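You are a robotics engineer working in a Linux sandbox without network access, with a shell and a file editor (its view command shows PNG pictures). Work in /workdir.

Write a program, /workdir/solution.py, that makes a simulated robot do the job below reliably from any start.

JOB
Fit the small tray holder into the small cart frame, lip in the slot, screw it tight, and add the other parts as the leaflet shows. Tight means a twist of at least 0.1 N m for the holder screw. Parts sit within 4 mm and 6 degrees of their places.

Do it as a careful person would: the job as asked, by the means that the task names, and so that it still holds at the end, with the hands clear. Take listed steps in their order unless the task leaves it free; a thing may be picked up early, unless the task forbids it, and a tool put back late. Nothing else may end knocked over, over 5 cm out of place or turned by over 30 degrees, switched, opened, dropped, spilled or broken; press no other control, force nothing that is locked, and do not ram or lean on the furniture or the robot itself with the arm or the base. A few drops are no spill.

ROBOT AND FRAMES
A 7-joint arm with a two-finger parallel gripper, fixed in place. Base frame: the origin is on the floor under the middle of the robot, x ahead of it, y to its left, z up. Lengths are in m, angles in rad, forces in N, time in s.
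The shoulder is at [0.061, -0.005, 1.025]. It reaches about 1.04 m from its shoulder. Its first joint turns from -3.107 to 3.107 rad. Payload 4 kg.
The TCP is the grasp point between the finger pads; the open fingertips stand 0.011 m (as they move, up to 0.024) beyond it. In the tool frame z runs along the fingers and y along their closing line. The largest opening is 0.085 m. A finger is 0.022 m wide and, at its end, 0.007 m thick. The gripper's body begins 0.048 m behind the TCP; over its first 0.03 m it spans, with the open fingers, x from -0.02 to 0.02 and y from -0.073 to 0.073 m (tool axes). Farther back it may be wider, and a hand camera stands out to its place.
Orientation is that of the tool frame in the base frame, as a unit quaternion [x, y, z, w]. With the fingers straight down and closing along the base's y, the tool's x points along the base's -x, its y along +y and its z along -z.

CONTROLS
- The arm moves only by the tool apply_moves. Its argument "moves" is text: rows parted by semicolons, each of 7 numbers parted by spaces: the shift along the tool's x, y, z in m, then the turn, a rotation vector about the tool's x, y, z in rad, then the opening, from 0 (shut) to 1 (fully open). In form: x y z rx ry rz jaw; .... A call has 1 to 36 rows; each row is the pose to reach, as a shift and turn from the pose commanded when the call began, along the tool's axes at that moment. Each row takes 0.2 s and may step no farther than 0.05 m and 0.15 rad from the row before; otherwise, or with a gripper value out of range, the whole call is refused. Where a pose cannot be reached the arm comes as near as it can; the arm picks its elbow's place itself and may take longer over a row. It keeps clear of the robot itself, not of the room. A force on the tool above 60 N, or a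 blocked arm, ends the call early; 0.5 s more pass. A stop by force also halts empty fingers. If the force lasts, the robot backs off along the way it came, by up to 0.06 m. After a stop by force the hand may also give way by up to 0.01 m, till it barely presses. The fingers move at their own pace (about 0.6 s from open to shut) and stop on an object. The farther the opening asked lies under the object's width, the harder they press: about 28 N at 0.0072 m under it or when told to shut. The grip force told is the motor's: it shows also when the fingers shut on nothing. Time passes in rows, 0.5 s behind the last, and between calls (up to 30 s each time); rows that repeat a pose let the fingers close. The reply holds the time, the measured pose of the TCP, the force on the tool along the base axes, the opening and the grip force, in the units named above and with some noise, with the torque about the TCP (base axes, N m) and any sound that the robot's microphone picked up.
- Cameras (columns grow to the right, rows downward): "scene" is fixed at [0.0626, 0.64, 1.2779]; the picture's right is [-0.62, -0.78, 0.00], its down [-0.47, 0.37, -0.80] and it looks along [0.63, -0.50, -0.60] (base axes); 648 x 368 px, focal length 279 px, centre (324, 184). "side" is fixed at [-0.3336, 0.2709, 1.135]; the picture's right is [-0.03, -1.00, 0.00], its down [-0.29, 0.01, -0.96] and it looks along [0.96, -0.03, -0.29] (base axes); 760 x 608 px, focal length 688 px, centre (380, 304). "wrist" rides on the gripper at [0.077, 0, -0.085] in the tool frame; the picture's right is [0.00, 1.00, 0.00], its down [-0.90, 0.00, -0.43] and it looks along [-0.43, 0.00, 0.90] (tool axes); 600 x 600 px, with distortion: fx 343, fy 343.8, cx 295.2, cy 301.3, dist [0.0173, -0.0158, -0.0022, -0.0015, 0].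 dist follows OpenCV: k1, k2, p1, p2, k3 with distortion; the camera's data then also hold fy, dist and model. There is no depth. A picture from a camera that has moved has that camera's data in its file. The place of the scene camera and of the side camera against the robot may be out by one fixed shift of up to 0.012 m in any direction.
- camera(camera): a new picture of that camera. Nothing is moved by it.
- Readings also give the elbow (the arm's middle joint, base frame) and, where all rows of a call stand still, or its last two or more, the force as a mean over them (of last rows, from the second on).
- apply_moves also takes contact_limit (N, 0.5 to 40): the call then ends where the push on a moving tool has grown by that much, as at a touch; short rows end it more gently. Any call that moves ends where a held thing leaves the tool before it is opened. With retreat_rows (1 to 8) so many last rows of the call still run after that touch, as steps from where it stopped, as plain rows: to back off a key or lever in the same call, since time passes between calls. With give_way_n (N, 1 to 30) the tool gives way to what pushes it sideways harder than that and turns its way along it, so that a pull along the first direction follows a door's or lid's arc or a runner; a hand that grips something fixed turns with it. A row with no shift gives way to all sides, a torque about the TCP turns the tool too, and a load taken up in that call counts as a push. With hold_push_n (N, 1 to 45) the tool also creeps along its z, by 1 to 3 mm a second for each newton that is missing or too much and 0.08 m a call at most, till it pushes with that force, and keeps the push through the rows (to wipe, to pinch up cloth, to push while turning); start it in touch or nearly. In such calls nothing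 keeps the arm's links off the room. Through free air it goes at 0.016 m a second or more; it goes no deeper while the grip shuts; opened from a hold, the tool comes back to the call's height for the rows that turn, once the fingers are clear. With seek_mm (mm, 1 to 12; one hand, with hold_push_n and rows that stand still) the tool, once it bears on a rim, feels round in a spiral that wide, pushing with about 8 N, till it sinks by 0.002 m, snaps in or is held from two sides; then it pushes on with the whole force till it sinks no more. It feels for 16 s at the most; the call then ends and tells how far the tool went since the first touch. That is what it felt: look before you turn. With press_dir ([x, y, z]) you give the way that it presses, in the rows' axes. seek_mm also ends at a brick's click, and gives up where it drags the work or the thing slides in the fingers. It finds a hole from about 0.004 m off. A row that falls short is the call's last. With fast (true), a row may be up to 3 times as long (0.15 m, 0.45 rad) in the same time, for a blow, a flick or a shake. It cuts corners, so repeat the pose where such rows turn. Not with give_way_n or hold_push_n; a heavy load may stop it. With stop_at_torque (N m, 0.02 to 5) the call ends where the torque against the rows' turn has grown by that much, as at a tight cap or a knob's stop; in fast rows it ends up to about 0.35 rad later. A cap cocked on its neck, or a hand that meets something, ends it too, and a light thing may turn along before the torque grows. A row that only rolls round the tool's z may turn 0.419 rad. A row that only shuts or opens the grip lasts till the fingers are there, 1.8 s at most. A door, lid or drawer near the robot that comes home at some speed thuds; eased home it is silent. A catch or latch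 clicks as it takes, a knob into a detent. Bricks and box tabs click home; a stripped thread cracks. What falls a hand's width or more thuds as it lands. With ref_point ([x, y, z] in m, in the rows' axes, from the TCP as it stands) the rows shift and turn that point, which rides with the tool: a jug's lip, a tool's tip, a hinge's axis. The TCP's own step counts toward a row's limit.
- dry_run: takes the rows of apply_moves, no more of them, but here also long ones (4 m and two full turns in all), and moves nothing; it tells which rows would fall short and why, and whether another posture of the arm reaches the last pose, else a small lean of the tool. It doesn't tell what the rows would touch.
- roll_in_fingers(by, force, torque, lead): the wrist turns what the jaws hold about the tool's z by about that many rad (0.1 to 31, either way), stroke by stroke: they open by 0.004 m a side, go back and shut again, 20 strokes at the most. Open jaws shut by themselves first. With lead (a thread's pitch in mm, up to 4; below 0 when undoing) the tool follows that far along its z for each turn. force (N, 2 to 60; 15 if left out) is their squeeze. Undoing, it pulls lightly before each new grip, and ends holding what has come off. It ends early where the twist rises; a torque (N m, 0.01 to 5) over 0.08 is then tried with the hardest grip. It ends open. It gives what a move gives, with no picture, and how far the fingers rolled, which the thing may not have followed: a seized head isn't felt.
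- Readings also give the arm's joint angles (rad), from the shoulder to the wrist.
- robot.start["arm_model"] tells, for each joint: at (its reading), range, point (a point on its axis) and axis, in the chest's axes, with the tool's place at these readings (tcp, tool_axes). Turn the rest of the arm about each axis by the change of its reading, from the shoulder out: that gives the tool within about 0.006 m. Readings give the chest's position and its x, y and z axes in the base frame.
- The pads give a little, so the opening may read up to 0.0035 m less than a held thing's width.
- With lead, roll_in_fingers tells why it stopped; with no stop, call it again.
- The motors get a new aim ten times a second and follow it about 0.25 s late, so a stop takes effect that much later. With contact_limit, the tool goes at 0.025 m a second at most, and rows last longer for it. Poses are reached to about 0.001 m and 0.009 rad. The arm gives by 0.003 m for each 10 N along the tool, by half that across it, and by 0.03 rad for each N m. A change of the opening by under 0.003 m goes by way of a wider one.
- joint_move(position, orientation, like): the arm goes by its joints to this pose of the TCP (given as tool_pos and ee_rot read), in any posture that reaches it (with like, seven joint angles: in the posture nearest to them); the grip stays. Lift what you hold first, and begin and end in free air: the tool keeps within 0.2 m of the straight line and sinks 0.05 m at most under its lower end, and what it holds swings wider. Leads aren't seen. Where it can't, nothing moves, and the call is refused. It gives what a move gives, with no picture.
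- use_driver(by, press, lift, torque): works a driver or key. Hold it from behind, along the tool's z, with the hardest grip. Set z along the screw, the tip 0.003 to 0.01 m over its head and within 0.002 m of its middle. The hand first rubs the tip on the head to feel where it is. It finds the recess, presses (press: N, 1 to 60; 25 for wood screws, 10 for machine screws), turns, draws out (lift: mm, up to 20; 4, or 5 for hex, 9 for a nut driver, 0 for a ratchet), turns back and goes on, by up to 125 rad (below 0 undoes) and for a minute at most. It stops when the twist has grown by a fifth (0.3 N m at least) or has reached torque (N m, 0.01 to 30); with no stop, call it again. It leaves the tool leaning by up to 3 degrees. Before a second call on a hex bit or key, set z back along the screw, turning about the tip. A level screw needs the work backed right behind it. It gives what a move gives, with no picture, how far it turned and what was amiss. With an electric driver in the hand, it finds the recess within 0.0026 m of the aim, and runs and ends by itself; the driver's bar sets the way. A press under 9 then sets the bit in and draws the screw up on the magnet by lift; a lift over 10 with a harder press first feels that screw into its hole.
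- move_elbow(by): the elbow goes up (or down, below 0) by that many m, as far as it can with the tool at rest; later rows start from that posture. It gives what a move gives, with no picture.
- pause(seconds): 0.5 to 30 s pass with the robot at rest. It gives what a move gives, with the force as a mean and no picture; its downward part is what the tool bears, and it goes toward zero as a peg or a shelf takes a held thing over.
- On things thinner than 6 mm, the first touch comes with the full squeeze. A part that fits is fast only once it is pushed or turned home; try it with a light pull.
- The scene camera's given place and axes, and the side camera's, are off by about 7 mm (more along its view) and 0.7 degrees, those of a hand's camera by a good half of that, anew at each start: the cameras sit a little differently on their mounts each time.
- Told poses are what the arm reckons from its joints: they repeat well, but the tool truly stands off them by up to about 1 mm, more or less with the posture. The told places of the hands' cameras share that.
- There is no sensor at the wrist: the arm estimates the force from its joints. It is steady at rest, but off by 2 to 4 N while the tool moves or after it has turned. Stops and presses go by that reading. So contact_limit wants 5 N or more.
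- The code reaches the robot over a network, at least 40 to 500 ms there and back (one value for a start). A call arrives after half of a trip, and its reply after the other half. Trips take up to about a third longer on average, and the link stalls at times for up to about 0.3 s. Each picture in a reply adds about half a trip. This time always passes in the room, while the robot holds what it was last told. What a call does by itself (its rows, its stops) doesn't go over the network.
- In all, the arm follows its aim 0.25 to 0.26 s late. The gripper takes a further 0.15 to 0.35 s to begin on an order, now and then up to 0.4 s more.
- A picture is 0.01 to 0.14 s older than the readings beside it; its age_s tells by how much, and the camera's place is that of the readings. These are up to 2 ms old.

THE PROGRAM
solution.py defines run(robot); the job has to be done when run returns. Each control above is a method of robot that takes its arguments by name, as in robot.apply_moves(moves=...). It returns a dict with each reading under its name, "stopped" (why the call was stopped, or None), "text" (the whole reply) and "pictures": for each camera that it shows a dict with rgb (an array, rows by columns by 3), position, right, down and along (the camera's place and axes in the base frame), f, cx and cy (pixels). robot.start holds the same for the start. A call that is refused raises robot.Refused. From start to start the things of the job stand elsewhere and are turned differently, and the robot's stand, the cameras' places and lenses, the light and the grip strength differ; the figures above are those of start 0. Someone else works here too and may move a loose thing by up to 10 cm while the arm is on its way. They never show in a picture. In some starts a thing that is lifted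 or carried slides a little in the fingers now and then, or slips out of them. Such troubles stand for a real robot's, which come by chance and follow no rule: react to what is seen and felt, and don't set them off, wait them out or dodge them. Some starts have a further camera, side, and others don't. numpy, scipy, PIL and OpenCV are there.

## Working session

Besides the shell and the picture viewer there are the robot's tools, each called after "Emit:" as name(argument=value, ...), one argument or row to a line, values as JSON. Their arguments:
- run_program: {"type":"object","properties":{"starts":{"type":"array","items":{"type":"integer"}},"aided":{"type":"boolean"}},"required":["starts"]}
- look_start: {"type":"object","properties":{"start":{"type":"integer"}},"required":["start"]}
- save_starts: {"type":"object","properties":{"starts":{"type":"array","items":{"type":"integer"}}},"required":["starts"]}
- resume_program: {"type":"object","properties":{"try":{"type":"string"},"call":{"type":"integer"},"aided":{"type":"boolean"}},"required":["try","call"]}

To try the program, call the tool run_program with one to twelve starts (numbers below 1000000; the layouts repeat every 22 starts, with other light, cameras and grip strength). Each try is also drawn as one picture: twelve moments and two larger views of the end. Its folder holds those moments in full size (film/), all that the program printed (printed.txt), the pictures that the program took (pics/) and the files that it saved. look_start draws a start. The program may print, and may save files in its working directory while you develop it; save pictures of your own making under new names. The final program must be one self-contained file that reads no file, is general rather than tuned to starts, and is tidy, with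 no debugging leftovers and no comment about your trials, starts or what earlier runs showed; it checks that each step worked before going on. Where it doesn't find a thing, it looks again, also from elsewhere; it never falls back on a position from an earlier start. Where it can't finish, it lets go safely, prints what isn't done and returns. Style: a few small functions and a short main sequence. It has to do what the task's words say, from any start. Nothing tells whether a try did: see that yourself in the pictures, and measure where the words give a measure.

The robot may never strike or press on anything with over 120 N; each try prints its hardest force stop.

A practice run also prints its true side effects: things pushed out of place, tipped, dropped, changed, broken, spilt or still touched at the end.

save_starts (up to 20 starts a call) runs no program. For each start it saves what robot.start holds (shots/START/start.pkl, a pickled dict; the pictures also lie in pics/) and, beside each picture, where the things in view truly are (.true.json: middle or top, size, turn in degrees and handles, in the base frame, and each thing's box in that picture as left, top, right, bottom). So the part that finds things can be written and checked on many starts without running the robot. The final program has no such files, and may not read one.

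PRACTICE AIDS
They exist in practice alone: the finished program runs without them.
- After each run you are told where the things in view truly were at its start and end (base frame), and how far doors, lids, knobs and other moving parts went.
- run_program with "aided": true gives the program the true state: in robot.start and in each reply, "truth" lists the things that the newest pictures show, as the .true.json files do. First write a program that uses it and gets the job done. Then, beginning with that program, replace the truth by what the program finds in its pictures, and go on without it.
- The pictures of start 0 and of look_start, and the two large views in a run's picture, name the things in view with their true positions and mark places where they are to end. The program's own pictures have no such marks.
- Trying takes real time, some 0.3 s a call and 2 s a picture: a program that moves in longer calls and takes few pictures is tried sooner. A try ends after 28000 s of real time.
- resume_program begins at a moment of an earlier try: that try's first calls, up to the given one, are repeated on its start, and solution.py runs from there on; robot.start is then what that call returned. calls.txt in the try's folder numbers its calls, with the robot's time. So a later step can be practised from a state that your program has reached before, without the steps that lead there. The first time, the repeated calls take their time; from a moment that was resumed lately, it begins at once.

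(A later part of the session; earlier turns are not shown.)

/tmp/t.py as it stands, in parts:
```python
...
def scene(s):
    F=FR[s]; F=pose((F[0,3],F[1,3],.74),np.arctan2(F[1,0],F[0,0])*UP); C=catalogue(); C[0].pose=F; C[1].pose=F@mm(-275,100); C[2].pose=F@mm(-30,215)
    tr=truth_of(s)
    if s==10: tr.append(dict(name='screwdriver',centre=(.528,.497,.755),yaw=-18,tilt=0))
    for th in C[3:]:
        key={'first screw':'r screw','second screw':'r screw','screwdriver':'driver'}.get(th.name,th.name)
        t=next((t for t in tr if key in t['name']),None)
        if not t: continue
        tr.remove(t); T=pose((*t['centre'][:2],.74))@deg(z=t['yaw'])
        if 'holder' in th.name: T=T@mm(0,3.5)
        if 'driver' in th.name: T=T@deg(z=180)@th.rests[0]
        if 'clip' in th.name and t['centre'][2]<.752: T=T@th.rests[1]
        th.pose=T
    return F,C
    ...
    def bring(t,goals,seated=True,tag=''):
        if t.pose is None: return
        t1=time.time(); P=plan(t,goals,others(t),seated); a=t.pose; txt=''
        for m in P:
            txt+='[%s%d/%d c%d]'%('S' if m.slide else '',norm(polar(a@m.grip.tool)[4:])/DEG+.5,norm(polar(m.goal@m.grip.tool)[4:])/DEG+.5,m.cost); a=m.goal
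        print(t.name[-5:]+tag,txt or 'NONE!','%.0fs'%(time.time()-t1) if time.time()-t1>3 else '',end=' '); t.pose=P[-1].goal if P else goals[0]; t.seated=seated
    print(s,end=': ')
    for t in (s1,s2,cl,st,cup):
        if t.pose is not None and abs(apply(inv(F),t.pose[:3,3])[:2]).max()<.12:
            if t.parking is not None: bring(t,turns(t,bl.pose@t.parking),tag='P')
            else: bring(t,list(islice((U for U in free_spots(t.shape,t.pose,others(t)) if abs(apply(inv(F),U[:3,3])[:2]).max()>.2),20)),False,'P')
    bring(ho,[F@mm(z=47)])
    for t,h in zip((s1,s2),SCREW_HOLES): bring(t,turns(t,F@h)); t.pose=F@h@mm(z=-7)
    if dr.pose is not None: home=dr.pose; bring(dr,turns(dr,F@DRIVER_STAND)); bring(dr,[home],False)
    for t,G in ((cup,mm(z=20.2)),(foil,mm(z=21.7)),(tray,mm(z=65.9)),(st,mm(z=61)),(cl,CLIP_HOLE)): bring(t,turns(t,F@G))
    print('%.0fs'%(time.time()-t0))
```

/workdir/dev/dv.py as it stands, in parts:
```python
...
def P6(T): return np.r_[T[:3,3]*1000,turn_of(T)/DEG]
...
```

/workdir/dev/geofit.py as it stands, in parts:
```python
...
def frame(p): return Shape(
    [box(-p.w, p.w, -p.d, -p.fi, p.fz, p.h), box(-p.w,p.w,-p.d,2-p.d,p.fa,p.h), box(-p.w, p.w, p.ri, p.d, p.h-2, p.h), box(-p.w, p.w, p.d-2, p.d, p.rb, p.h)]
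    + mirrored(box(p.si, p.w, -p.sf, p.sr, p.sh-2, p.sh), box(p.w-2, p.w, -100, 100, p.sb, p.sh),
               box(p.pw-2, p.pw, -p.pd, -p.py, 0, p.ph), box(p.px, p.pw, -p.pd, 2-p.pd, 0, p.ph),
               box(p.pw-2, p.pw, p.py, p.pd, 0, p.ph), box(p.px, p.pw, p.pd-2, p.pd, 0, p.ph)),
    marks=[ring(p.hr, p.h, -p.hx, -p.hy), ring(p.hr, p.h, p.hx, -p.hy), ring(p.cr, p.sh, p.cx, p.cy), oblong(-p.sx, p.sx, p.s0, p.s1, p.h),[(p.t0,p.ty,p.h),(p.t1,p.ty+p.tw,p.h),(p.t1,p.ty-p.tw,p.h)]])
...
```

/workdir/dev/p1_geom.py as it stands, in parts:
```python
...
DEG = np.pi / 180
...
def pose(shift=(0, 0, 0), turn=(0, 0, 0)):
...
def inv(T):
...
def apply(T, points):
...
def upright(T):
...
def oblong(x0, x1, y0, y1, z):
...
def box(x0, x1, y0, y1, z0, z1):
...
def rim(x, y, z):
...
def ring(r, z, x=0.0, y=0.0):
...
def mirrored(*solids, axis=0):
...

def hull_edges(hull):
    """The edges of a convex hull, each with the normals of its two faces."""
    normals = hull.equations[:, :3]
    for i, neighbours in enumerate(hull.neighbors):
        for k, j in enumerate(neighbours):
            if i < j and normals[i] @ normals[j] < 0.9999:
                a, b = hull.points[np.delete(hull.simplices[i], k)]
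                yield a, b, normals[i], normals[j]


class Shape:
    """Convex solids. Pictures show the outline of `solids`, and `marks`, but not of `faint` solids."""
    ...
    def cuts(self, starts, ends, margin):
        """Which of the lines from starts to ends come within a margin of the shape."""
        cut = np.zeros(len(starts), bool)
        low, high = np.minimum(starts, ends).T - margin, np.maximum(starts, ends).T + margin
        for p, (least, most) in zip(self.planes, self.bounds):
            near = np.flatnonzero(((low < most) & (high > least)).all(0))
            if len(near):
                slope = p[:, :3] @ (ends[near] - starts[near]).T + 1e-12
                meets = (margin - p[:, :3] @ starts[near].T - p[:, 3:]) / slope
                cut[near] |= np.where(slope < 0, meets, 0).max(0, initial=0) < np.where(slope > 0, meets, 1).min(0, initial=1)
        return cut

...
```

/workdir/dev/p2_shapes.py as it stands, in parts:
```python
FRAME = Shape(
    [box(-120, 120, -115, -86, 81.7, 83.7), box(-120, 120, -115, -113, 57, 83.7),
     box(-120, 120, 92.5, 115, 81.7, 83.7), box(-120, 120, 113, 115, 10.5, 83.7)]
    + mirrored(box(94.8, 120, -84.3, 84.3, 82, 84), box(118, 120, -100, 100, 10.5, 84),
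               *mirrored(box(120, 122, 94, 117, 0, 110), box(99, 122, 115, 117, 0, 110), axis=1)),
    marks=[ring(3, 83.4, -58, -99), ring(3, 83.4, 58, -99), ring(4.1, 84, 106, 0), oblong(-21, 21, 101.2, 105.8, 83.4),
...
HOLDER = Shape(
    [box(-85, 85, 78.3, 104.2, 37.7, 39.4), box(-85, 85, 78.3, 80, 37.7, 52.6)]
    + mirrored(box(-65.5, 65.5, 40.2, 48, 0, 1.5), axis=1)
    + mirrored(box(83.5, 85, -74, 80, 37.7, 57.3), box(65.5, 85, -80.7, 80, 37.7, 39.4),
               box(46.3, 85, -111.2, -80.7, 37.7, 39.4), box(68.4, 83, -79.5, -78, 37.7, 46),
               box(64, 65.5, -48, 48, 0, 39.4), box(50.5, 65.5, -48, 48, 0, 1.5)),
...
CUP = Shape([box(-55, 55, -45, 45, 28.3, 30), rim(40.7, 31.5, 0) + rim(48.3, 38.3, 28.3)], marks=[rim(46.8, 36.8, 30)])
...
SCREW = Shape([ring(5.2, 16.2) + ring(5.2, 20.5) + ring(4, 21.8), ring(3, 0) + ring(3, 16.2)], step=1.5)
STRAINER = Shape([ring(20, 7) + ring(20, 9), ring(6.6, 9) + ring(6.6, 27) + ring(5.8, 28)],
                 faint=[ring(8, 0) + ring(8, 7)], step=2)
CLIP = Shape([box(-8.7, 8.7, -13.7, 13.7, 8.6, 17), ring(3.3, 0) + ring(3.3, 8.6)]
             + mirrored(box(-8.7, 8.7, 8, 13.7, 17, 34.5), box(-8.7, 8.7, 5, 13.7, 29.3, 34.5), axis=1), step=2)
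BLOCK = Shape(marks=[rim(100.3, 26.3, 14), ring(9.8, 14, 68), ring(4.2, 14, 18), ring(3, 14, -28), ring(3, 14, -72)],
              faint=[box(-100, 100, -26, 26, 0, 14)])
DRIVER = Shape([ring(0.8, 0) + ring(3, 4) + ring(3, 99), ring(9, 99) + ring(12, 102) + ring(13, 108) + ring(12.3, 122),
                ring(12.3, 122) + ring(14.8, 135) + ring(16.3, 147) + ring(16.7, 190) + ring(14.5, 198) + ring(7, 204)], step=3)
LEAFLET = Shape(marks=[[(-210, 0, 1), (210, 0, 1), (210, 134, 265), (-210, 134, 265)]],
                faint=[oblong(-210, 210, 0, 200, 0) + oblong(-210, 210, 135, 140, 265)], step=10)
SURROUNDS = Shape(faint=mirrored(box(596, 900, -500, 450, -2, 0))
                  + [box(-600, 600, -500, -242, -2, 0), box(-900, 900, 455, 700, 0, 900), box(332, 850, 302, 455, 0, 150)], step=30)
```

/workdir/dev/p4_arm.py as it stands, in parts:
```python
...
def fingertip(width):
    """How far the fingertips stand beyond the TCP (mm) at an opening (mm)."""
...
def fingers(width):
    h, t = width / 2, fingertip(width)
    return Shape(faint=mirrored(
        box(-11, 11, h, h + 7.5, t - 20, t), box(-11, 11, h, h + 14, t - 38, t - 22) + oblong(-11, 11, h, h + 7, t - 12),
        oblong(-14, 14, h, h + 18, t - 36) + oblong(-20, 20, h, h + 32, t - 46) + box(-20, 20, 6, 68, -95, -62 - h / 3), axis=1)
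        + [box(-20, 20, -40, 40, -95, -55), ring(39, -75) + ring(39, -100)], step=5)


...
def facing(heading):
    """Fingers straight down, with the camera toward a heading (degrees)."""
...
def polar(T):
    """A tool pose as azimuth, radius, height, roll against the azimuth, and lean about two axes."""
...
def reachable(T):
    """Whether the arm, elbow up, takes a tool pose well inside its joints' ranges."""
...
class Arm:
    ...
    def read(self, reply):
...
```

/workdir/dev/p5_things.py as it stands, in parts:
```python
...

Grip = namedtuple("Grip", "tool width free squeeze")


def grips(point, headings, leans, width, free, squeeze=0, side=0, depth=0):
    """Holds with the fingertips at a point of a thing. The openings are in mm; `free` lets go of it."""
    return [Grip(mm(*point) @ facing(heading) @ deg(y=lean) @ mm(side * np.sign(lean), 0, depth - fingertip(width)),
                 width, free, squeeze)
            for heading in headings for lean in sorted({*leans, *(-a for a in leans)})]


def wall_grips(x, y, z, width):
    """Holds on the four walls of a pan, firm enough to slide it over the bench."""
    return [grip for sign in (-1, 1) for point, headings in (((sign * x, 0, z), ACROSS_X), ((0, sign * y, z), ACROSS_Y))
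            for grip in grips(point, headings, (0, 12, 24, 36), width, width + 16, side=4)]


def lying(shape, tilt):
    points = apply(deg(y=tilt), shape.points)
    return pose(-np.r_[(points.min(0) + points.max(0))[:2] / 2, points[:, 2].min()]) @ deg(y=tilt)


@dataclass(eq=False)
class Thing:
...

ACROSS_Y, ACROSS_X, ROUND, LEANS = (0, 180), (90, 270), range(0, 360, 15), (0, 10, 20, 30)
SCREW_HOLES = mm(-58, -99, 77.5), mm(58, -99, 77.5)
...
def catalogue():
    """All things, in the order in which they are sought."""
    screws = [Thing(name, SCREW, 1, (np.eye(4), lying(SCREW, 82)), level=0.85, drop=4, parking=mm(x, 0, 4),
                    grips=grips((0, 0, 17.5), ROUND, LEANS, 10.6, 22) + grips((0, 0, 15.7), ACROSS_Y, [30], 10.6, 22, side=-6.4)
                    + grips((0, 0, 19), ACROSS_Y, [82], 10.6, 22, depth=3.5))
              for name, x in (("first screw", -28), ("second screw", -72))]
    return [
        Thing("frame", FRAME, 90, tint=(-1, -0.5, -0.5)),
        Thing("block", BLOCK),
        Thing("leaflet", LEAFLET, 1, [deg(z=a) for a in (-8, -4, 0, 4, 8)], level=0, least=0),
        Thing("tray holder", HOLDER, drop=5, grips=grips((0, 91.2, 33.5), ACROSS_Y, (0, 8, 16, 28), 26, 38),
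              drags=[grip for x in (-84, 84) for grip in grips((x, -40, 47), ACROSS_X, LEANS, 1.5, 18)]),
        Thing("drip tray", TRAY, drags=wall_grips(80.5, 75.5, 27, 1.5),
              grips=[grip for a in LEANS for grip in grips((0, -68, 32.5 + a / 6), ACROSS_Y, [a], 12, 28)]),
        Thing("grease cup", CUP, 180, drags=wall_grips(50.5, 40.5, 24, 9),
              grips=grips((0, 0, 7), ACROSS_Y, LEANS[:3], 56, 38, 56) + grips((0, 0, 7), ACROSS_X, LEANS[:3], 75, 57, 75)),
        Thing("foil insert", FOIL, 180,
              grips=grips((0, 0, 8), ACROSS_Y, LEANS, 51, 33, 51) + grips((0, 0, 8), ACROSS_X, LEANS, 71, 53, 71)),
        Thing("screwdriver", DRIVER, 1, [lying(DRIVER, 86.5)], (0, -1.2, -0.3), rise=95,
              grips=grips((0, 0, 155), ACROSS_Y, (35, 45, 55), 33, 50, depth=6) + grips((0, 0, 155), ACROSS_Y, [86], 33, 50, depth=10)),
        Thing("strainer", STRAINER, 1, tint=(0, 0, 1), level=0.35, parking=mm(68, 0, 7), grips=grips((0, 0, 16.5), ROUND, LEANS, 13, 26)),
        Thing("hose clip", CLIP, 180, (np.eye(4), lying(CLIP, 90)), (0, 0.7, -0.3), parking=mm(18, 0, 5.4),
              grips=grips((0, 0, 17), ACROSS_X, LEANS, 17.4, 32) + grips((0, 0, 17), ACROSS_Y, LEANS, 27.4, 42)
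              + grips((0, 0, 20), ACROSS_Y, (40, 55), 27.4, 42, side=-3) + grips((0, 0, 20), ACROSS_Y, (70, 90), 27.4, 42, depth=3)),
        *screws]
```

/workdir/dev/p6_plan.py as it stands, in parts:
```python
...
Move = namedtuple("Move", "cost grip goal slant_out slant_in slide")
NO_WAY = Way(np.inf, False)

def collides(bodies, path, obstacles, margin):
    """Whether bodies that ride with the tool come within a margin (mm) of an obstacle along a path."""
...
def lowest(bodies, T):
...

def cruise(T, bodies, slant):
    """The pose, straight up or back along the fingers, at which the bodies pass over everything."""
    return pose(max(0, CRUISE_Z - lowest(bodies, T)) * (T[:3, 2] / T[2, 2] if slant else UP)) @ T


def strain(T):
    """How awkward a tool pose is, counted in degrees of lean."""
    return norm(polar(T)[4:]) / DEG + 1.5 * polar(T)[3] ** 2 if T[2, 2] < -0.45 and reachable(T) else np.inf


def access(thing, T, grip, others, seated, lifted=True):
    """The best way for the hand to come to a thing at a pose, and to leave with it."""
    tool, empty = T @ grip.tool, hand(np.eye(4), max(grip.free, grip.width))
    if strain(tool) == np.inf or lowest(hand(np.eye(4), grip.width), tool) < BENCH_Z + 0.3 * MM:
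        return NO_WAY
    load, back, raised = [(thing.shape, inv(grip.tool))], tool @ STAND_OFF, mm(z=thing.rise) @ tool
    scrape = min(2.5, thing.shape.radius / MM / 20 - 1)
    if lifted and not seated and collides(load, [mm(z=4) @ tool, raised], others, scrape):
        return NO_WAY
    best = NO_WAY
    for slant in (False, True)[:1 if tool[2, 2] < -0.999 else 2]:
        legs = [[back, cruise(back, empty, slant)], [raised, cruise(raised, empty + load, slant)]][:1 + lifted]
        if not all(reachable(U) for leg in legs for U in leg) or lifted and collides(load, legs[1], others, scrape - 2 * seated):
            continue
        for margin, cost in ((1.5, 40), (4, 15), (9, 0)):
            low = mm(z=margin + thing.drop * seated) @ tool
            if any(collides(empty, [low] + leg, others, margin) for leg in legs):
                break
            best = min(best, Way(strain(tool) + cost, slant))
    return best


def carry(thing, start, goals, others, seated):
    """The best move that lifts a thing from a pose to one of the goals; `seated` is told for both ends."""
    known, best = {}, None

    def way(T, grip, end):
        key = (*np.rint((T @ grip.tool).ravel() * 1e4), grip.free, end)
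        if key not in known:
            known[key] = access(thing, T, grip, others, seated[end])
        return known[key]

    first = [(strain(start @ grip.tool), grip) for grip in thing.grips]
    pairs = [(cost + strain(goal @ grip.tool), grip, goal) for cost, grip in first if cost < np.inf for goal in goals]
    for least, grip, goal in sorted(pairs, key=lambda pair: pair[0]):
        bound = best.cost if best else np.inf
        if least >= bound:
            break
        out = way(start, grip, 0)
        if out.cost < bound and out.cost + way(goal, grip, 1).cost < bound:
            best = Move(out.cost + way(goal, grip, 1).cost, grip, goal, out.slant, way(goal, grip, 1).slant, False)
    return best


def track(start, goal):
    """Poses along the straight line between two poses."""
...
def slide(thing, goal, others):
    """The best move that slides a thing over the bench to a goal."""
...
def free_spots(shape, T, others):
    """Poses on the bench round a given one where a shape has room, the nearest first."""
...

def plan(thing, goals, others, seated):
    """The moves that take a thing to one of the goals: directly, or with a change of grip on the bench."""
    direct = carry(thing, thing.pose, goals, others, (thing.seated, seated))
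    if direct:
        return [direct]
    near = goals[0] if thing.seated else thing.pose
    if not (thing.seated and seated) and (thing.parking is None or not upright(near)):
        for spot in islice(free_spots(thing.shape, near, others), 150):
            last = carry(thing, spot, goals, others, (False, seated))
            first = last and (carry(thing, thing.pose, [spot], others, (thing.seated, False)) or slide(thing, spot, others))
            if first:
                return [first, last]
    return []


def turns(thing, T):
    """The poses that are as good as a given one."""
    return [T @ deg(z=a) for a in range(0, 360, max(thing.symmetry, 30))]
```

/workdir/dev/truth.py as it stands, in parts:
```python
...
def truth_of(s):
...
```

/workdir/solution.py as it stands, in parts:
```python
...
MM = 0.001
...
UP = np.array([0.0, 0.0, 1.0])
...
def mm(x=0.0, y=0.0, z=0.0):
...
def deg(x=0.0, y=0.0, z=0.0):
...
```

```bash
cd /workdir && python - <<'E'
def sub(f,a,b,n=1):
    s=open(f).read(); assert s.count(a)>=1,(f,a); open(f,'w').write(s.replace(a,b))
sub('dev/p1_geom.py','def hull_edges','''def pan(x0, y0, x1, y1, z):
    """A floor and four walls that slope outward."""
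    return ([box(-x0, x0, -y0, y0, 0, 1)] + mirrored(oblong(x0 - 1, x0, -y0, y0, 0) + oblong(x1 - 1, x1, -y1, y1, z))
            + mirrored(oblong(-x0, x0, y0 - 1, y0, 0) + oblong(-x1, x1, y1 - 1, y1, z), axis=1))


def flange(x0, y0, x1, y1, z0, z1):
    return mirrored(box(x0, x1, -y1, y1, z0, z1)) + mirrored(box(-x0, x0, y0, y1, z0, z1), axis=1)


def hull_edges''')
f='dev/p2_shapes.py'; s=open(f).read()
a=s.index('CUP ='); b=s.index('SCREW =')
s=s[:a]+'''CUP = Shape(flange(46.8, 36.8, 55, 45, 28.3, 30), faint=pan(40.7, 31.5, 48, 38, 28.3))
FOIL = Shape(marks=[rim(48.5, 38.5, 33), rim(42.7, 32.7, 33)],
             faint=flange(42.7, 32.7, 48.5, 38.5, 32, 33) + pan(38.3, 28.3, 43.7, 33.7, 32))
TRAY = Shape([box(-23.2, 23.2, -73.2, -62.8, 22, 45.3)],
             marks=[rim(81, 76, 31), rim(60.7, 57.6, 21.9), rim(38, 36, 2.2), ring(10.3, 2.2)],
             faint=pan(39, 37, 61.7, 58.6, 21) + flange(60.7, 57.6, 81, 76, 20.5, 21.9) + flange(80, 75, 81, 76, 21, 31))
'''+s[b:]
open(f,'w').write(s)
E
cat > /tmp/d.py <<'E'
__name__='x'; exec(open('/tmp/t.py').read())
F,C=scene(1); fr,bl,le,ho,tray,cup,foil,dr,st,cl,s1,s2=C
def others(t): return [(SURROUNDS,F)]+[(u.shape,u.pose) for u in C if u is not t and u.pose is not None]
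for t in (s1,s2,cl):
  print(t.name,P6(inv(F)@t.pose))
  for T,se in ((t.pose,False),(bl.pose@t.parking,True)):
    t0=time.time(); R=[(access(t,T,g,others(t),se).cost,g) for g in t.grips]
    print([(int(c),*(np.round(polar(T@g.tool)[3:]/DEG).astype(int)[[0,2]]).tolist()) for c,g in R if c<1e9][:40],time.time()-t0)
E
python /tmp/d.py
```

```text
first screw [-137.31  -73.66    0.     -0.     -0.   -140.74]
[(76, -123, 30), (40, -108, 20), (50, -108, 30), (63, -93, 20), (48, -93, 30), (72, -78, 30), (71, 57, -30), (47, 72, -30), (37, 72, -20), (48, 87, -30), (63, 87, -20), (74, 102, -30)] 2.0901260375976562
[(50, -111, -30), (25, -111, -20), (15, -112, -10), (5, -112, 0), (15, -112, 10), (49, -96, -30), (24, -96, -20), (14, -97, -10), (4, -97, 0), (14, -97, 10), (24, -98, 20), (23, -81, -20), (13, -82, -10), (3, -82, 0), (13, -82, 10), (23, -83, 20), (33, -83, 30), (12, -67, -10), (2, -67, 0), (12, -67, 10), (22, -68, 20), (32, -68, 30), (1, -52, 0), (11, -52, 10), (21, -53, 20), (31, -53, 30), (0, -37, 0), (10, -37, 10), (20, -38, 20), (30, -38, 30), (0, -22, 0), (10, -22, 10), (20, -22, 20), (30, -22, 30), (0, -7, 0), (10, -7, 10), (20, -7, 20), (30, -7, 30), (0, 8, 0), (10, 8, 10)] 8.484824895858765
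second screw [-71.85  46.63   0.     0.     0.   -29.74]
[] 1.1447854042053223
[(35, -115, -30), (26, -115, -20), (16, -115, -10), (6, -115, 0), (34, -99, -30), (24, -100, -20), (14, -100, -10), (4, -100, 0), (14, -101, 10), (13, -85, -10), (3, -85, 0), (13, -86, 10), (23, -86, 20), (33, -86, 30), (2, -70, 0), (12, -71, 10), (22, -71, 20), (32, -71, 30), (1, -55, 0), (11, -56, 10), (21, -56, 20), (31, -56, 30), (0, -40, 0), (10, -41, 10), (20, -41, 20), (30, -41, 30), (0, -25, 0), (10, -26, 10), (20, -26, 20), (30, -26, 30), (0, -10, 0), (10, -11, 10), (20, -11, 20), (30, -11, 30), (0, 5, 0), (10, 5, 10), (20, 5, 20), (30, 5, 30), (0, 20, 0), (10, 20, 10)] 7.950603723526001
hose clip [-36.94  67.79   0.     0.     0.     1.26]
[] 0.2688271999359131
[(0, -18, 0), (10, -18, 10), (20, -19, 20), (30, -19, 30), (41, 161, -30), (31, 161, -20), (21, 162, -10), (11, 162, 0), (15, -108, -10), (5, -108, 0), (15, -109, 10), (25, -109, 20), (22, 71, -20), (12, 71, -10), (2, 72, 0), (12, 72, 10), (22, 72, 20), (32, 73, 30)] 1.9199023246765137
```

```bash
cd /workdir && cat > dev/sub.py <<'E'
def sub(f,a,b):
    f='/workdir/dev/'+f if '/' not in f else f
    import glob; f=glob.glob(f+'*')[0]
    s=open(f).read(); assert s.count(a)>=1,(f,a); open(f,'w').write(s.replace(a,b))
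def cut(f,a,z,b):
    import glob; f=glob.glob('/workdir/dev/'+f+'*')[0]
    s=open(f).read(); i=s.index(a); j=s.index(z,i) if z else len(s); open(f,'w').write(s[:i]+b+s[j:])
E
python - <<'E'
exec(open('/workdir/dev/sub.py').read())
sub('p1','low, high = np.minimum(starts, ends).T - margin, np.maximum(starts, ends).T + margin','low, high = np.minimum(starts.T, ends.T, order="C") - margin, np.maximum(starts.T, ends.T, order="C") + margin')
cut('p4','        oblong(-14, 14, h, h + 18','\n\n\nWRIST','''        oblong(-14, 14, h, h + 18, t - 36) + oblong(-20, 20, h, h + 21, t - 44) + oblong(-14, 14, h, h + 32, t - 46)
        + oblong(-20, 20, 6, 24, -95) + box(-14, 14, 6, 68, -95, -62 - h / 3), axis=1)
        + [box(-20, 20, -40, 40, -95, -55), ring(39, -75) + ring(39, -100)], step=5)''')
sub('p5','grips((0, 0, 17.5), ROUND, LEANS, 10.6, 22)','grips((0, 0, 17.5), ROUND, (*LEANS, 40), 10.6, 22)')
sub('p5','grips((0, 0, 17), ACROSS_X, LEANS, 17.4, 32) + grips((0, 0, 17), ACROSS_Y, LEANS, 27.4, 42)','grips((0, 0, 22), ACROSS_X, (*LEANS, 40), 17.4, 29) + grips((0, 0, 22), ACROSS_Y, LEANS, 27.4, 39)')
sub('p5','27.4, 42','27.4, 39')
cut('p6','def carry(','def track(','''def carry(thing, start, goals, way):
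    """The best move that lifts a thing from a pose to one of the goals."""
    first, best = [(strain(start @ grip.tool), grip) for grip in thing.grips], None
    pairs = [(cost + strain(goal @ grip.tool), grip, goal) for cost, grip in first if cost < np.inf for goal in goals]
    for least, grip, goal in sorted(pairs, key=lambda pair: pair[0]):
        bound = best.cost if best else np.inf
        if least < bound and way(start, grip).cost < bound and way(start, grip).cost + way(goal, grip).cost < bound:
            out, end = way(start, grip), way(goal, grip)
            best = Move(out.cost + end.cost, grip, goal, out.slant, end.slant, False)
    return best


''')
cut('p6','def plan(','def turns(','''def plan(thing, goals, others, seated):
    """The moves that take a thing to one of the goals: directly, or with a change of grip on the bench."""
    known = {}

    def way(T, grip):
        key = (*np.rint((T @ grip.tool).ravel() * 1e4), grip.free)
        if key not in known:
            known[key] = access(thing, T, grip, others, thing.seated if T is thing.pose else seated and any(T is U for U in goals))
        return known[key]

    direct = carry(thing, thing.pose, goals, way)
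    if direct:
        return [direct]
    near = goals[0] if thing.seated else thing.pose
    if not (thing.seated and seated) and (thing.parking is None or not upright(near)):
        for spot in islice(free_spots(thing.shape, near, others), 150):
            last = carry(thing, spot, goals, way)
            first = last and (carry(thing, thing.pose, [spot], way) or slide(thing, spot, others))
            if first:
                return [first, last]
    return []


''')
E
export OMP_NUM_THREADS=1 OPENBLAS_NUM_THREADS=1; (python /tmp/t.py 0 1 2 3 4 5 6 7 8 9 10 > /tmp/o1 2>&1 &  python /tmp/t.py 11 12 13 14 15 16 17 18 19 20 21 > /tmp/o2 2>&1; wait); cat /tmp/o1 /tmp/o2
```

```text
Still running in the background as job /tmp/bash_jobs.1000/4e938bac498c (pid 3898).
```

```bash
cat /tmp/o1 /tmp/o2 | sed 's/ *[a-z ]*\[0\/0 c[0-9]\]  */ . /g; s/  */ /g'
```

```text
0: screwP [20/20 c55] ainerP . . screw [10/10 c20] . e cup [0/0 c44] nsert NONE! 47s tray [30/30 c66] . clip [10/10 c27] 52s
1: screwP NONE! clipP [10/10 c35] . screw [20/20 c57] 5 . river [0/0 c2][42/45 c90] river [45/42 c90] . e cup [0/0 c44] nsert NONE! 62s tray [10/10 c25] ainer [10/10 c20] . 72s
2: ainerP [0/0 c15] e cupP [S0/0 c18] . . screw [30/30 c78] 4s screw [0/0 c17] river [0/0 c2][31/55 c92] river [55/31 c92] . e cup [0/0 c45] nsert NONE! 18 . . clip NONE! 12s 39s
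3: screwP [40/40 c97] clipP [40/40 c108] . . screw [20/20 c40] river [0/0 c2][52/35 c89] river [35/52 c89] . e cup [0/0 c44] nsert NONE! 77s tray [S0/0 c2][10/10 c40] . . 83s
4: clipP NONE! . screw [30/30 c77] . river [0/0 c3][31/55 c92] river [55/31 c92] . e cup NONE! 20s nsert NONE! 51s tray [20/20 c43] . . 76s
5: screwP [0/0 c16] screwP . older [S0/0 c4][8/8 c36] . . river [0/0 c2][31/55 c91] river [55/31 c91] . e cup [0/0 c16][0/0 c59] nsert NONE! 75 . . clip NONE! 81s
6: e cupP [S10/10 c35] . . screw [10/10 c20] . river [0/0 c3][52/35 c90] river [35/52 c90] . e cup [0/0 c42] nsert NONE! 66s tray [30/30 c63] . clip [10/10 c61] 71s
7: screwP [30/30 c76] 3s clipP NONE! ainerP [10/10 c37] . . . river [0/0 c2][41/45 c94] river [45/41 c94] . e cup [0/0 c41] nsert NONE! 12s tray [S24/24 c50][30/30 c69] . . 22s
8: screwP . screwP [20/20 c57] e cupP [S12/12 c54] . . . screw [10/10 c20] e cup [0/0 c45] nsert NONE! 80 . ainer [20/20 c40] clip NONE! 87s
9: screwP [30/30 c62] 3s clipP . . . screw NONE! river [31/55 c91] river [55/31 c91] e cup [0/0 c44] nsert NONE! 37 . . . 45s
10: screwP . . . . river [52/35 c89] river [35/52 c89] e cup [0/0 c43] nsert NONE! 85 . ainer [0/0 c15] clip NONE! 89s
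11: screwP [0/0 c15] ainerP [30/30 c75] . . screw [10/10 c20] river [41/45 c90] river [45/41 c90] e cup [0/0 c44] nsert NONE! 47s tray [S0/0 c0] . . . 54s
12: screwP [0/0 c17] e cupP [10/10 c20] . . screw [10/10 c20] river [0/0 c1][31/55 c89] river [55/31 c89] . e cup [10/10 c20][0/0 c42] nsert NONE! 43s tray [10/10 c42] . clip NONE! 51s
13: screwP . . . . river [41/45 c89] river [45/41 c89] e cup [0/0 c43] nsert NONE! 76s tray [S0/0 c0][20/20 c43] . . 81s
14: ainerP [10/10 c23] . screw [10/10 c20] . river [52/35 c89] river [35/52 c89] e cup [0/0 c43] nsert NONE! 100 . . clip [10/10 c24] 104s
15: clipP [0/0 c17] older [S0/0 c3] . screw [20/20 c48] . river [31/55 c90] river [55/31 c90] e cup [0/0 c82] nsert NONE! 80s tray [20/20 c42] . . 84s
16: screwP [40/40 c81] older [16/16 c33] . screw [20/20 c40] e cup [0/0 c45] nsert NONE! 76s tray [10/10 c25] . clip [0/0 c21] 79s
17: e cupP [S24/24 c75] . . . . river [52/35 c89] river [35/52 c89] e cup [0/0 c46] nsert NONE! 39 . . . 44s
18: screwP [20/20 c58] 4s ainerP . . . . river [0/0 c2][31/55 c90] river [55/31 c90] . e cup [0/0 c45] nsert NONE! 81s tray [10/10 c22] . clip NONE! 90s
19: ainerP . . . . river [0/0 c2][42/45 c91] river [45/42 c91] . e cup [0/0 c41] nsert NONE! 21s tray [S36/36 c72][30/30 c62] . clip NONE! 11s 37s
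20: screwP [30/30 c76] 4s ainerP [10/10 c35] . . . river [0/0 c1][31/55 c90] river [55/31 c90] . e cup [S0/0 c1][0/0 c59] nsert NONE! 52s tray [10/10 c23] . . 63s
21: ainerP [20/20 c41] . . screw [10/10 c20] river [0/0 c2][31/55 c91] river [55/31 c91] . e cup [0/0 c43] nsert NONE! 45s tray [20/20 c48] . . 50s
```

```bash
cd /workdir && python - <<'E'
exec(open('/workdir/dev/sub.py').read())
sub('p5','"tool width free squeeze")','"tool width free squeeze cost")')
sub('p5','side=0, depth=0):','side=0, depth=0, cost=0):')
sub('p5','                 width, free, squeeze)','                 width, free, squeeze, cost)')
sub('p5','LEANS[:3], 56, 38, 56)','LEANS[:3], 48, 38, 56)'); sub('p5','LEANS[:3], 75, 57, 75)','LEANS[:3], 67, 57, 75)')
sub('p5','LEANS, 51, 33, 51)','LEANS, 43, 33, 50)'); sub('p5','LEANS, 71, 53, 71)','LEANS, 63, 53, 70)')
sub('p5','              + grips((0, 0, 20), ACROSS_Y, (40, 55)','              + grips((0, 0, 22), [a + b for a in ACROSS_Y for b in (-45, -25, 25, 45)], LEANS, 32, 41, cost=30)\n              + grips((0, 0, 20), ACROSS_Y, (40, 55)')
sub('p6','NO_WAY = Way(np.inf, False)','NO_WAY = Way(np.inf, UP)\nSLANTS = np.array([(0.25, 0, 1), (-0.25, 0, 1), (0, 0.25, 1), (0, -0.25, 1)])')
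cut('p6','def cruise(','def strain(','''def cruise(T, bodies, slant=UP):
    """The pose, along a slant from the given one, at which the bodies pass over the frame."""
    return pose(max(0, CRUISE_Z - lowest(bodies, T)) * slant) @ T


''')
cut('p6','    scrape = min(','def carry(','''    scrape = min(2, thing.shape.radius / MM / 20 - 1)
    if lifted and not seated and collides(load, [mm(z=4) @ tool, raised], others, scrape - 1):
        return NO_WAY
    costs = {1.5: 40, 4: 15, 9: 0}
    for margin in list(costs):
        if collides(empty, [back, mm(z=margin + thing.drop * seated) @ tool, raised][:2 + lifted], others, margin):
            costs = {m: cost for m, cost in costs.items() if m < margin}
            break
    for margin, slant in product(reversed(costs), [UP, tool[:3, 2] / tool[2, 2], *SLANTS]):
        legs = [[back, cruise(back, empty, slant)], [raised, cruise(raised, empty + load, slant)]][:1 + lifted]
        if (all(reachable(U) for leg in legs for U in leg) and not any(collides(empty, leg, others, margin) for leg in legs)
                and not (lifted and collides(load, legs[1], others, scrape - 2 * seated))):
            return Way(strain(tool) + costs[margin] + grip.cost, slant)
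    return NO_WAY


''')
cut('p6','def turns(',None,'''def turns(T, symmetry):
    """A pose, turned by multiples of so many degrees."""
    return [T @ deg(z=a) for a in range(0, 360, max(symmetry, 30))]


''')
s=open('/tmp/t.py').read()
s=s.replace("turns(t,bl.pose@t.parking)","turns(bl.pose@t.parking,1)").replace("turns(t,F@h)","turns(F@h,1)").replace("turns(dr,F@DRIVER_STAND)","turns(F@DRIVER_STAND,1)").replace("turns(t,F@G)","turns(F@G,t.symmetry)")
s=s.replace("a=t.pose; txt=''","""a=t.pose; txt=''
        if not P and t.parking is not None and not tag and not t.seated: bring(t,turns(bl.pose@t.parking,1),tag='V'); return bring(t,goals)
        if not P and tag=='P': print(t.name,'later',end=' '); return""").replace("for t in (s1,s2,cl,st,cup):","for t in (s1,s2,cl,st,cup)*2:")
s=s.replace("C[2].pose=F@mm(-30,215)","C[2].pose=F@mm(*{8:(4,208),9:(73,209),10:(3,240),15:(50,237)}.get(s,(0,225)))")
open('/tmp/t.py','w').write(s)
E
cat > /tmp/pl.sh <<'E'
export OMP_NUM_THREADS=1 OPENBLAS_NUM_THREADS=1; cd /workdir; echo "$@" | tr ' ' '\n' | xargs -P2 -I{} sh -c 'python /tmp/t.py {} > /tmp/o_{} 2>&1'; for s in "$@"; do cat /tmp/o_$s; done | sed 's/ *[a-z ]*\[[012]*\/[012]* c[0-4]\?[0-9]\]  */ . /g; s/  */ /g; s/river [^a-zN]*//g'
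E
sh /tmp/pl.sh 1 2 4 5 7 8 9 10 12 18 19 15
```

```text
1: second screw later clipP . screwP [30/30 c61] . screw [20/20 c57] . c2][42/45 c90] c90] . . . . . . 6s
2: ainerP . e cupP [S0/0 c18] . . screw [30/30 c78] . c2][31/55 c92] c92] . . nsert [20/20 c40][20/20 c82] . . clipV [0/0 c1][35/55 c92] . 11s
4: clipP [10/10 c96] . screw [30/30 c77] . c3][41/45 c91] c91] . e cup [0/0 c2] . nsert [10/10 c63] . . . 5s
5: screwP . screwP . older [S0/0 c4][8/8 c36] . . c2][31/55 c91] c91] . e cup [20/20 c97] . . . clipV . . 6s
7: screwP [30/30 c76] hose clip later ainerP . . . . c2][41/45 c94] c94] . . nsert [30/30 c60][20/20 c80] tray [S24/24 c50][30/30 c69] . clipV NONE! . 8s
8: screwP . screwP [20/20 c57] e cupP [S12/12 c54] . . . . . . . . clipV NONE! . 6s
9: screwP [30/30 c62] clipP . . . screw [20/20 c91] c91] c91] . nsert [10/10 c62] . . . 6s
10: screwP . . . . c89] c89] . . . . clipV . . 4s
12: screwP . e cupP . . . . c1][31/55 c89] c89] . . nsert [10/10 c63] . . clipV . . 6s
18: screwP [20/20 c58] ainerP . . . . c2][31/55 c90] c90] . . . . . clipV [20/20 c117] . 7s
19: ainerP . . . . c2][31/55 c91] c91] . . nsert [30/30 c61][20/20 c82] tray [S36/36 c72][30/30 c62] . clipV [35/55 c104] . 8s
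15: clipP . older [S0/0 c3] . . . c90] c90] . . . . . 3s
```

```bash
cd /workdir && python - <<'E'
exec(open('/workdir/dev/sub.py').read())
sub('p5','(-45, -25, 25, 45)], LEANS, 32','(-45, -25, 25, 45)], (*LEANS, 45), 32')
sub('p5','grips((0, 0, 22), ','grips((0, 0, 24), ')
E
cat > /tmp/d.py <<'E'
__name__='x'; exec(open('/tmp/t.py').read())
F,C=scene(8); fr,bl,le,ho,tray,cup,foil,dr,st,cl,s1,s2=C
ho.pose=F@mm(z=47)
def others(t): return [(SURROUNDS,F)]+[(u.shape,u.pose) for u in C if u is not t and u.pose is not None]
print([t for t in truth_of(8) if 'clip' in t['name']])
for t in (cl,):
  print(t.name,P6(inv(F)@t.pose))
  for T,se in ((t.pose,False),(bl.pose@t.parking,True),(bl.pose@t.parking@deg(z=90),True)):
    t0=time.time(); R=[(access(t,T,g,others(t),se).cost,g) for g in t.grips]
    print([(int(c),*(np.round(polar(T@g.tool)[3:]/DEG).astype(int)).tolist(),g.width) for c,g in R if c<1e9][-20:],time.time()-t0)
E
python /tmp/d.py; sh /tmp/pl.sh 7
```

```text
[{'name': 'hose clip', 'centre': [0.318, 0.666, 0.749], 'size': [0.018, 0.028, 0.035], 'yaw': 73.0, 'tilt': 90, 'foot_top_z': [0.74, 0.758]}]
hose clip [-246.83  146.91    8.7   -89.28   53.75   89.28]
[] 0.0585024356842041
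[(40, 39, 0, 10, 32), (50, 39, 0, 20, 32), (60, 39, 0, 30, 32), (90, 40, 0, 45, 32), (78, 87, 0, -45, 32), (63, 88, 0, -30, 32), (53, 88, 0, -20, 32), (43, 88, 0, -10, 32), (33, 89, 0, 0, 32), (43, 89, 0, 10, 32), (53, 89, 0, 20, 32), (63, 90, 0, 30, 32), (118, 90, 0, 45, 32), (80, 107, 0, -45, 32), (65, 108, 0, -30, 32), (55, 108, 0, -20, 32), (45, 108, 0, -10, 32), (35, 109, 0, 0, 32), (45, 109, 0, 10, 32), (55, 109, 0, 20, 32)] 1.2884814739227295
[(60, 19, 0, 30, 32), (80, 107, 0, -45, 32), (65, 108, 0, -30, 32), (55, 108, 0, -20, 32), (45, 108, 0, -10, 32), (35, 109, 0, 0, 32), (45, 109, 0, 10, 32), (55, 109, 0, 20, 32), (82, 128, 0, -45, 32), (67, 128, 0, -30, 32), (57, 128, 0, -20, 32), (47, 128, 0, -10, 32), (37, 129, 0, 0, 32), (47, 129, 0, 10, 32), (71, -161, 0, -30, 32), (61, -161, 0, -20, 32), (51, -161, 0, -10, 32), (41, -161, 0, 0, 32), (40, -27, 0, 40, 27.4), (50, 153, 0, -40, 27.4)] 1.0756547451019287
7: screwP [30/30 c76] hose clip later ainerP . . . . c2][41/45 c94] c94] . . nsert [30/30 c60][20/20 c80] tray [S24/24 c50][30/30 c69] . clipV NONE! . 9s
```

```bash
cd /workdir && python - <<'E'
exec(open('/workdir/dev/sub.py').read())
cut('p5','def lying(','@dataclass','''def low_grips(rest, z, width, free, height=1.3):
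    """Holds on a lying thing, so far along its axis, with the fingers' lower corners just over the bench."""
    x, y, _ = apply(rest, (0, 0, z * MM))
    return [Grip(inv(rest) @ pose((x, y, height * MM)) @ facing(heading) @ mm(lean / 45 * 11 - corner) @ deg(y=lean)
                 @ mm(corner, 0, -fingertip(width)), width, free, 0, 0)
            for heading in ACROSS_Y for corner in (-11, 11) for lean in np.sign(corner) * np.array([0, 15, 32, 42, 52, 60])]


def lying(shape, tilt):
    points = apply(deg(y=tilt), shape.points)
    return pose(-np.r_[(points.min(0) + points.max(0))[:2] / 2, points[:, 2].min()]) @ deg(y=tilt)


''')
cut('p5','ACROSS_Y, ACROSS_X, ROUND',None,'''ACROSS_Y, ACROSS_X, ROUND, LEANS = (0, 180), (90, 270), range(0, 360, 15), (0, 10, 20, 30, 40)
ACROSS_CORNERS = [a + sign * b for a in ACROSS_Y for sign in (-1, 1) for b in (22, 38, 55)]
SCREW_HOLES = mm(-58, -99, 77.5), mm(58, -99, 77.5)
CLIP_HOLE = mm(106, 0, 75.4)
DRIVER_STAND = mm(106, 0, 0)
FROM_BEHIND = grips((0, 0, 156), ACROSS_Y, [0], 33, 52)


def catalogue():
    """All things, in the order in which they are sought."""
    screw, clip, driver = lying(SCREW, 82), lying(CLIP, 90), lying(DRIVER, 86.5)
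    return [
        Thing("frame", FRAME, 90, tint=(-1, -0.5, -0.5)),
        Thing("block", BLOCK),
        Thing("leaflet", LEAFLET, 1, [deg(z=a) for a in (-8, -4, 0, 4, 8)], level=0, least=0),
        Thing("tray holder", HOLDER, drop=5, grips=grips((0, 91.2, 33.5), ACROSS_Y, (0, 8, 16, 28), 26, 38),
              drags=[grip for x in (-84, 84) for grip in grips((x, -40, 48), ACROSS_X, LEANS, 1.5, 18)]),
        Thing("drip tray", TRAY, drags=wall_grips(80.5, 75.5, 23.5, 1.5),
              grips=[grip for a in LEANS[:3] for grip in grips((0, -68, 32.5 + a / 6), ACROSS_Y, [a], 12, 28)]),
        Thing("grease cup", CUP, 180, drags=wall_grips(50.5, 40.5, 22, 9),
              grips=grips((0, 0, 7), ACROSS_Y, LEANS[:3], 48, 38, 56) + grips((0, 0, 7), ACROSS_X, LEANS[:3], 67, 57, 75)),
        Thing("foil insert", FOIL, 180,
              grips=grips((0, 0, 8), ACROSS_Y, LEANS[:4], 43, 33, 50) + grips((0, 0, 8), ACROSS_X, LEANS[:4], 63, 53, 70)),
        Thing("screwdriver", DRIVER, 1, [driver], (0, -1.2, -0.3), rise=95, grips=low_grips(driver, 152, 33, 50, 3)),
        Thing("strainer", STRAINER, 1, tint=(0, 0, 1), level=0.35, parking=mm(68, 0, 7),
              grips=grips((0, 0, 17.5), ROUND, LEANS, 13, 26)),
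        Thing("hose clip", CLIP, 180, (np.eye(4), clip), (0, 0.7, -0.3), parking=mm(18, 0, 5.4),
              grips=grips((0, 0, 23), ACROSS_X, LEANS, 17.4, 29) + grips((0, 0, 23), ACROSS_Y, LEANS, 27.4, 39)
              + grips((0, 0, 25), ACROSS_CORNERS, LEANS, 31, 40, cost=30) + low_grips(clip, 24, 27.4, 39)),
        *(Thing(name, SCREW, 1, (np.eye(4), screw), level=0.85, drop=4, parking=mm(x, 0, 4),
                grips=grips((0, 0, 17.5), ROUND, LEANS, 10.6, 22) + low_grips(screw, 19.5, 10.6, 22))
          for name, x in (("first screw", -28), ("second screw", -72)))]


''')
sub('p5','for grip in grips(point, headings, (0, 12, 24, 36), width, width + 16, side=4)]','for lean in LEANS for grip in grips(point + UP * lean / 6, headings, [lean], width, width + 16)]')
E
sh /tmp/pl.sh 7 8 2 19 0 6 16
```

```text
7: screwP [30/30 c76] hose clip later ainerP . . . . c1][42/45 c94] c94] . . nsert [30/30 c60][20/20 c80] tray [S20/20 c42] . . clipV NONE! . 10s
8: screwP . screwP [20/20 c57] e cupP [S10/10 c50] . . . . . . . . clip [15/15 c74][32/58 c136] 5s
2: ainerP . e cupP [S0/0 c18] . . screw [30/30 c103] . c1][32/55 c90] c90] . . nsert [20/20 c40][20/20 c82] . . clipV [0/0 c15][32/58 c91] . 17s
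19: ainerP . . . . c1][32/55 c91] c91] . . nsert [30/30 c61][20/20 c82] tray [S30/30 c60] . . clipV [32/58 c104] . 12s
0: screwP [20/20 c55] ainerP . . . . . nsert [10/10 c65] . . . 3s
6: e cupP [S0/0 c0] . . . . c2][52/34 c89] c89] . . . tray [S0/0 c1] . . clip [0/0 c60] 5s
16: screwP [40/40 c81] older [8/8 c20] . . . . . . 2s
```

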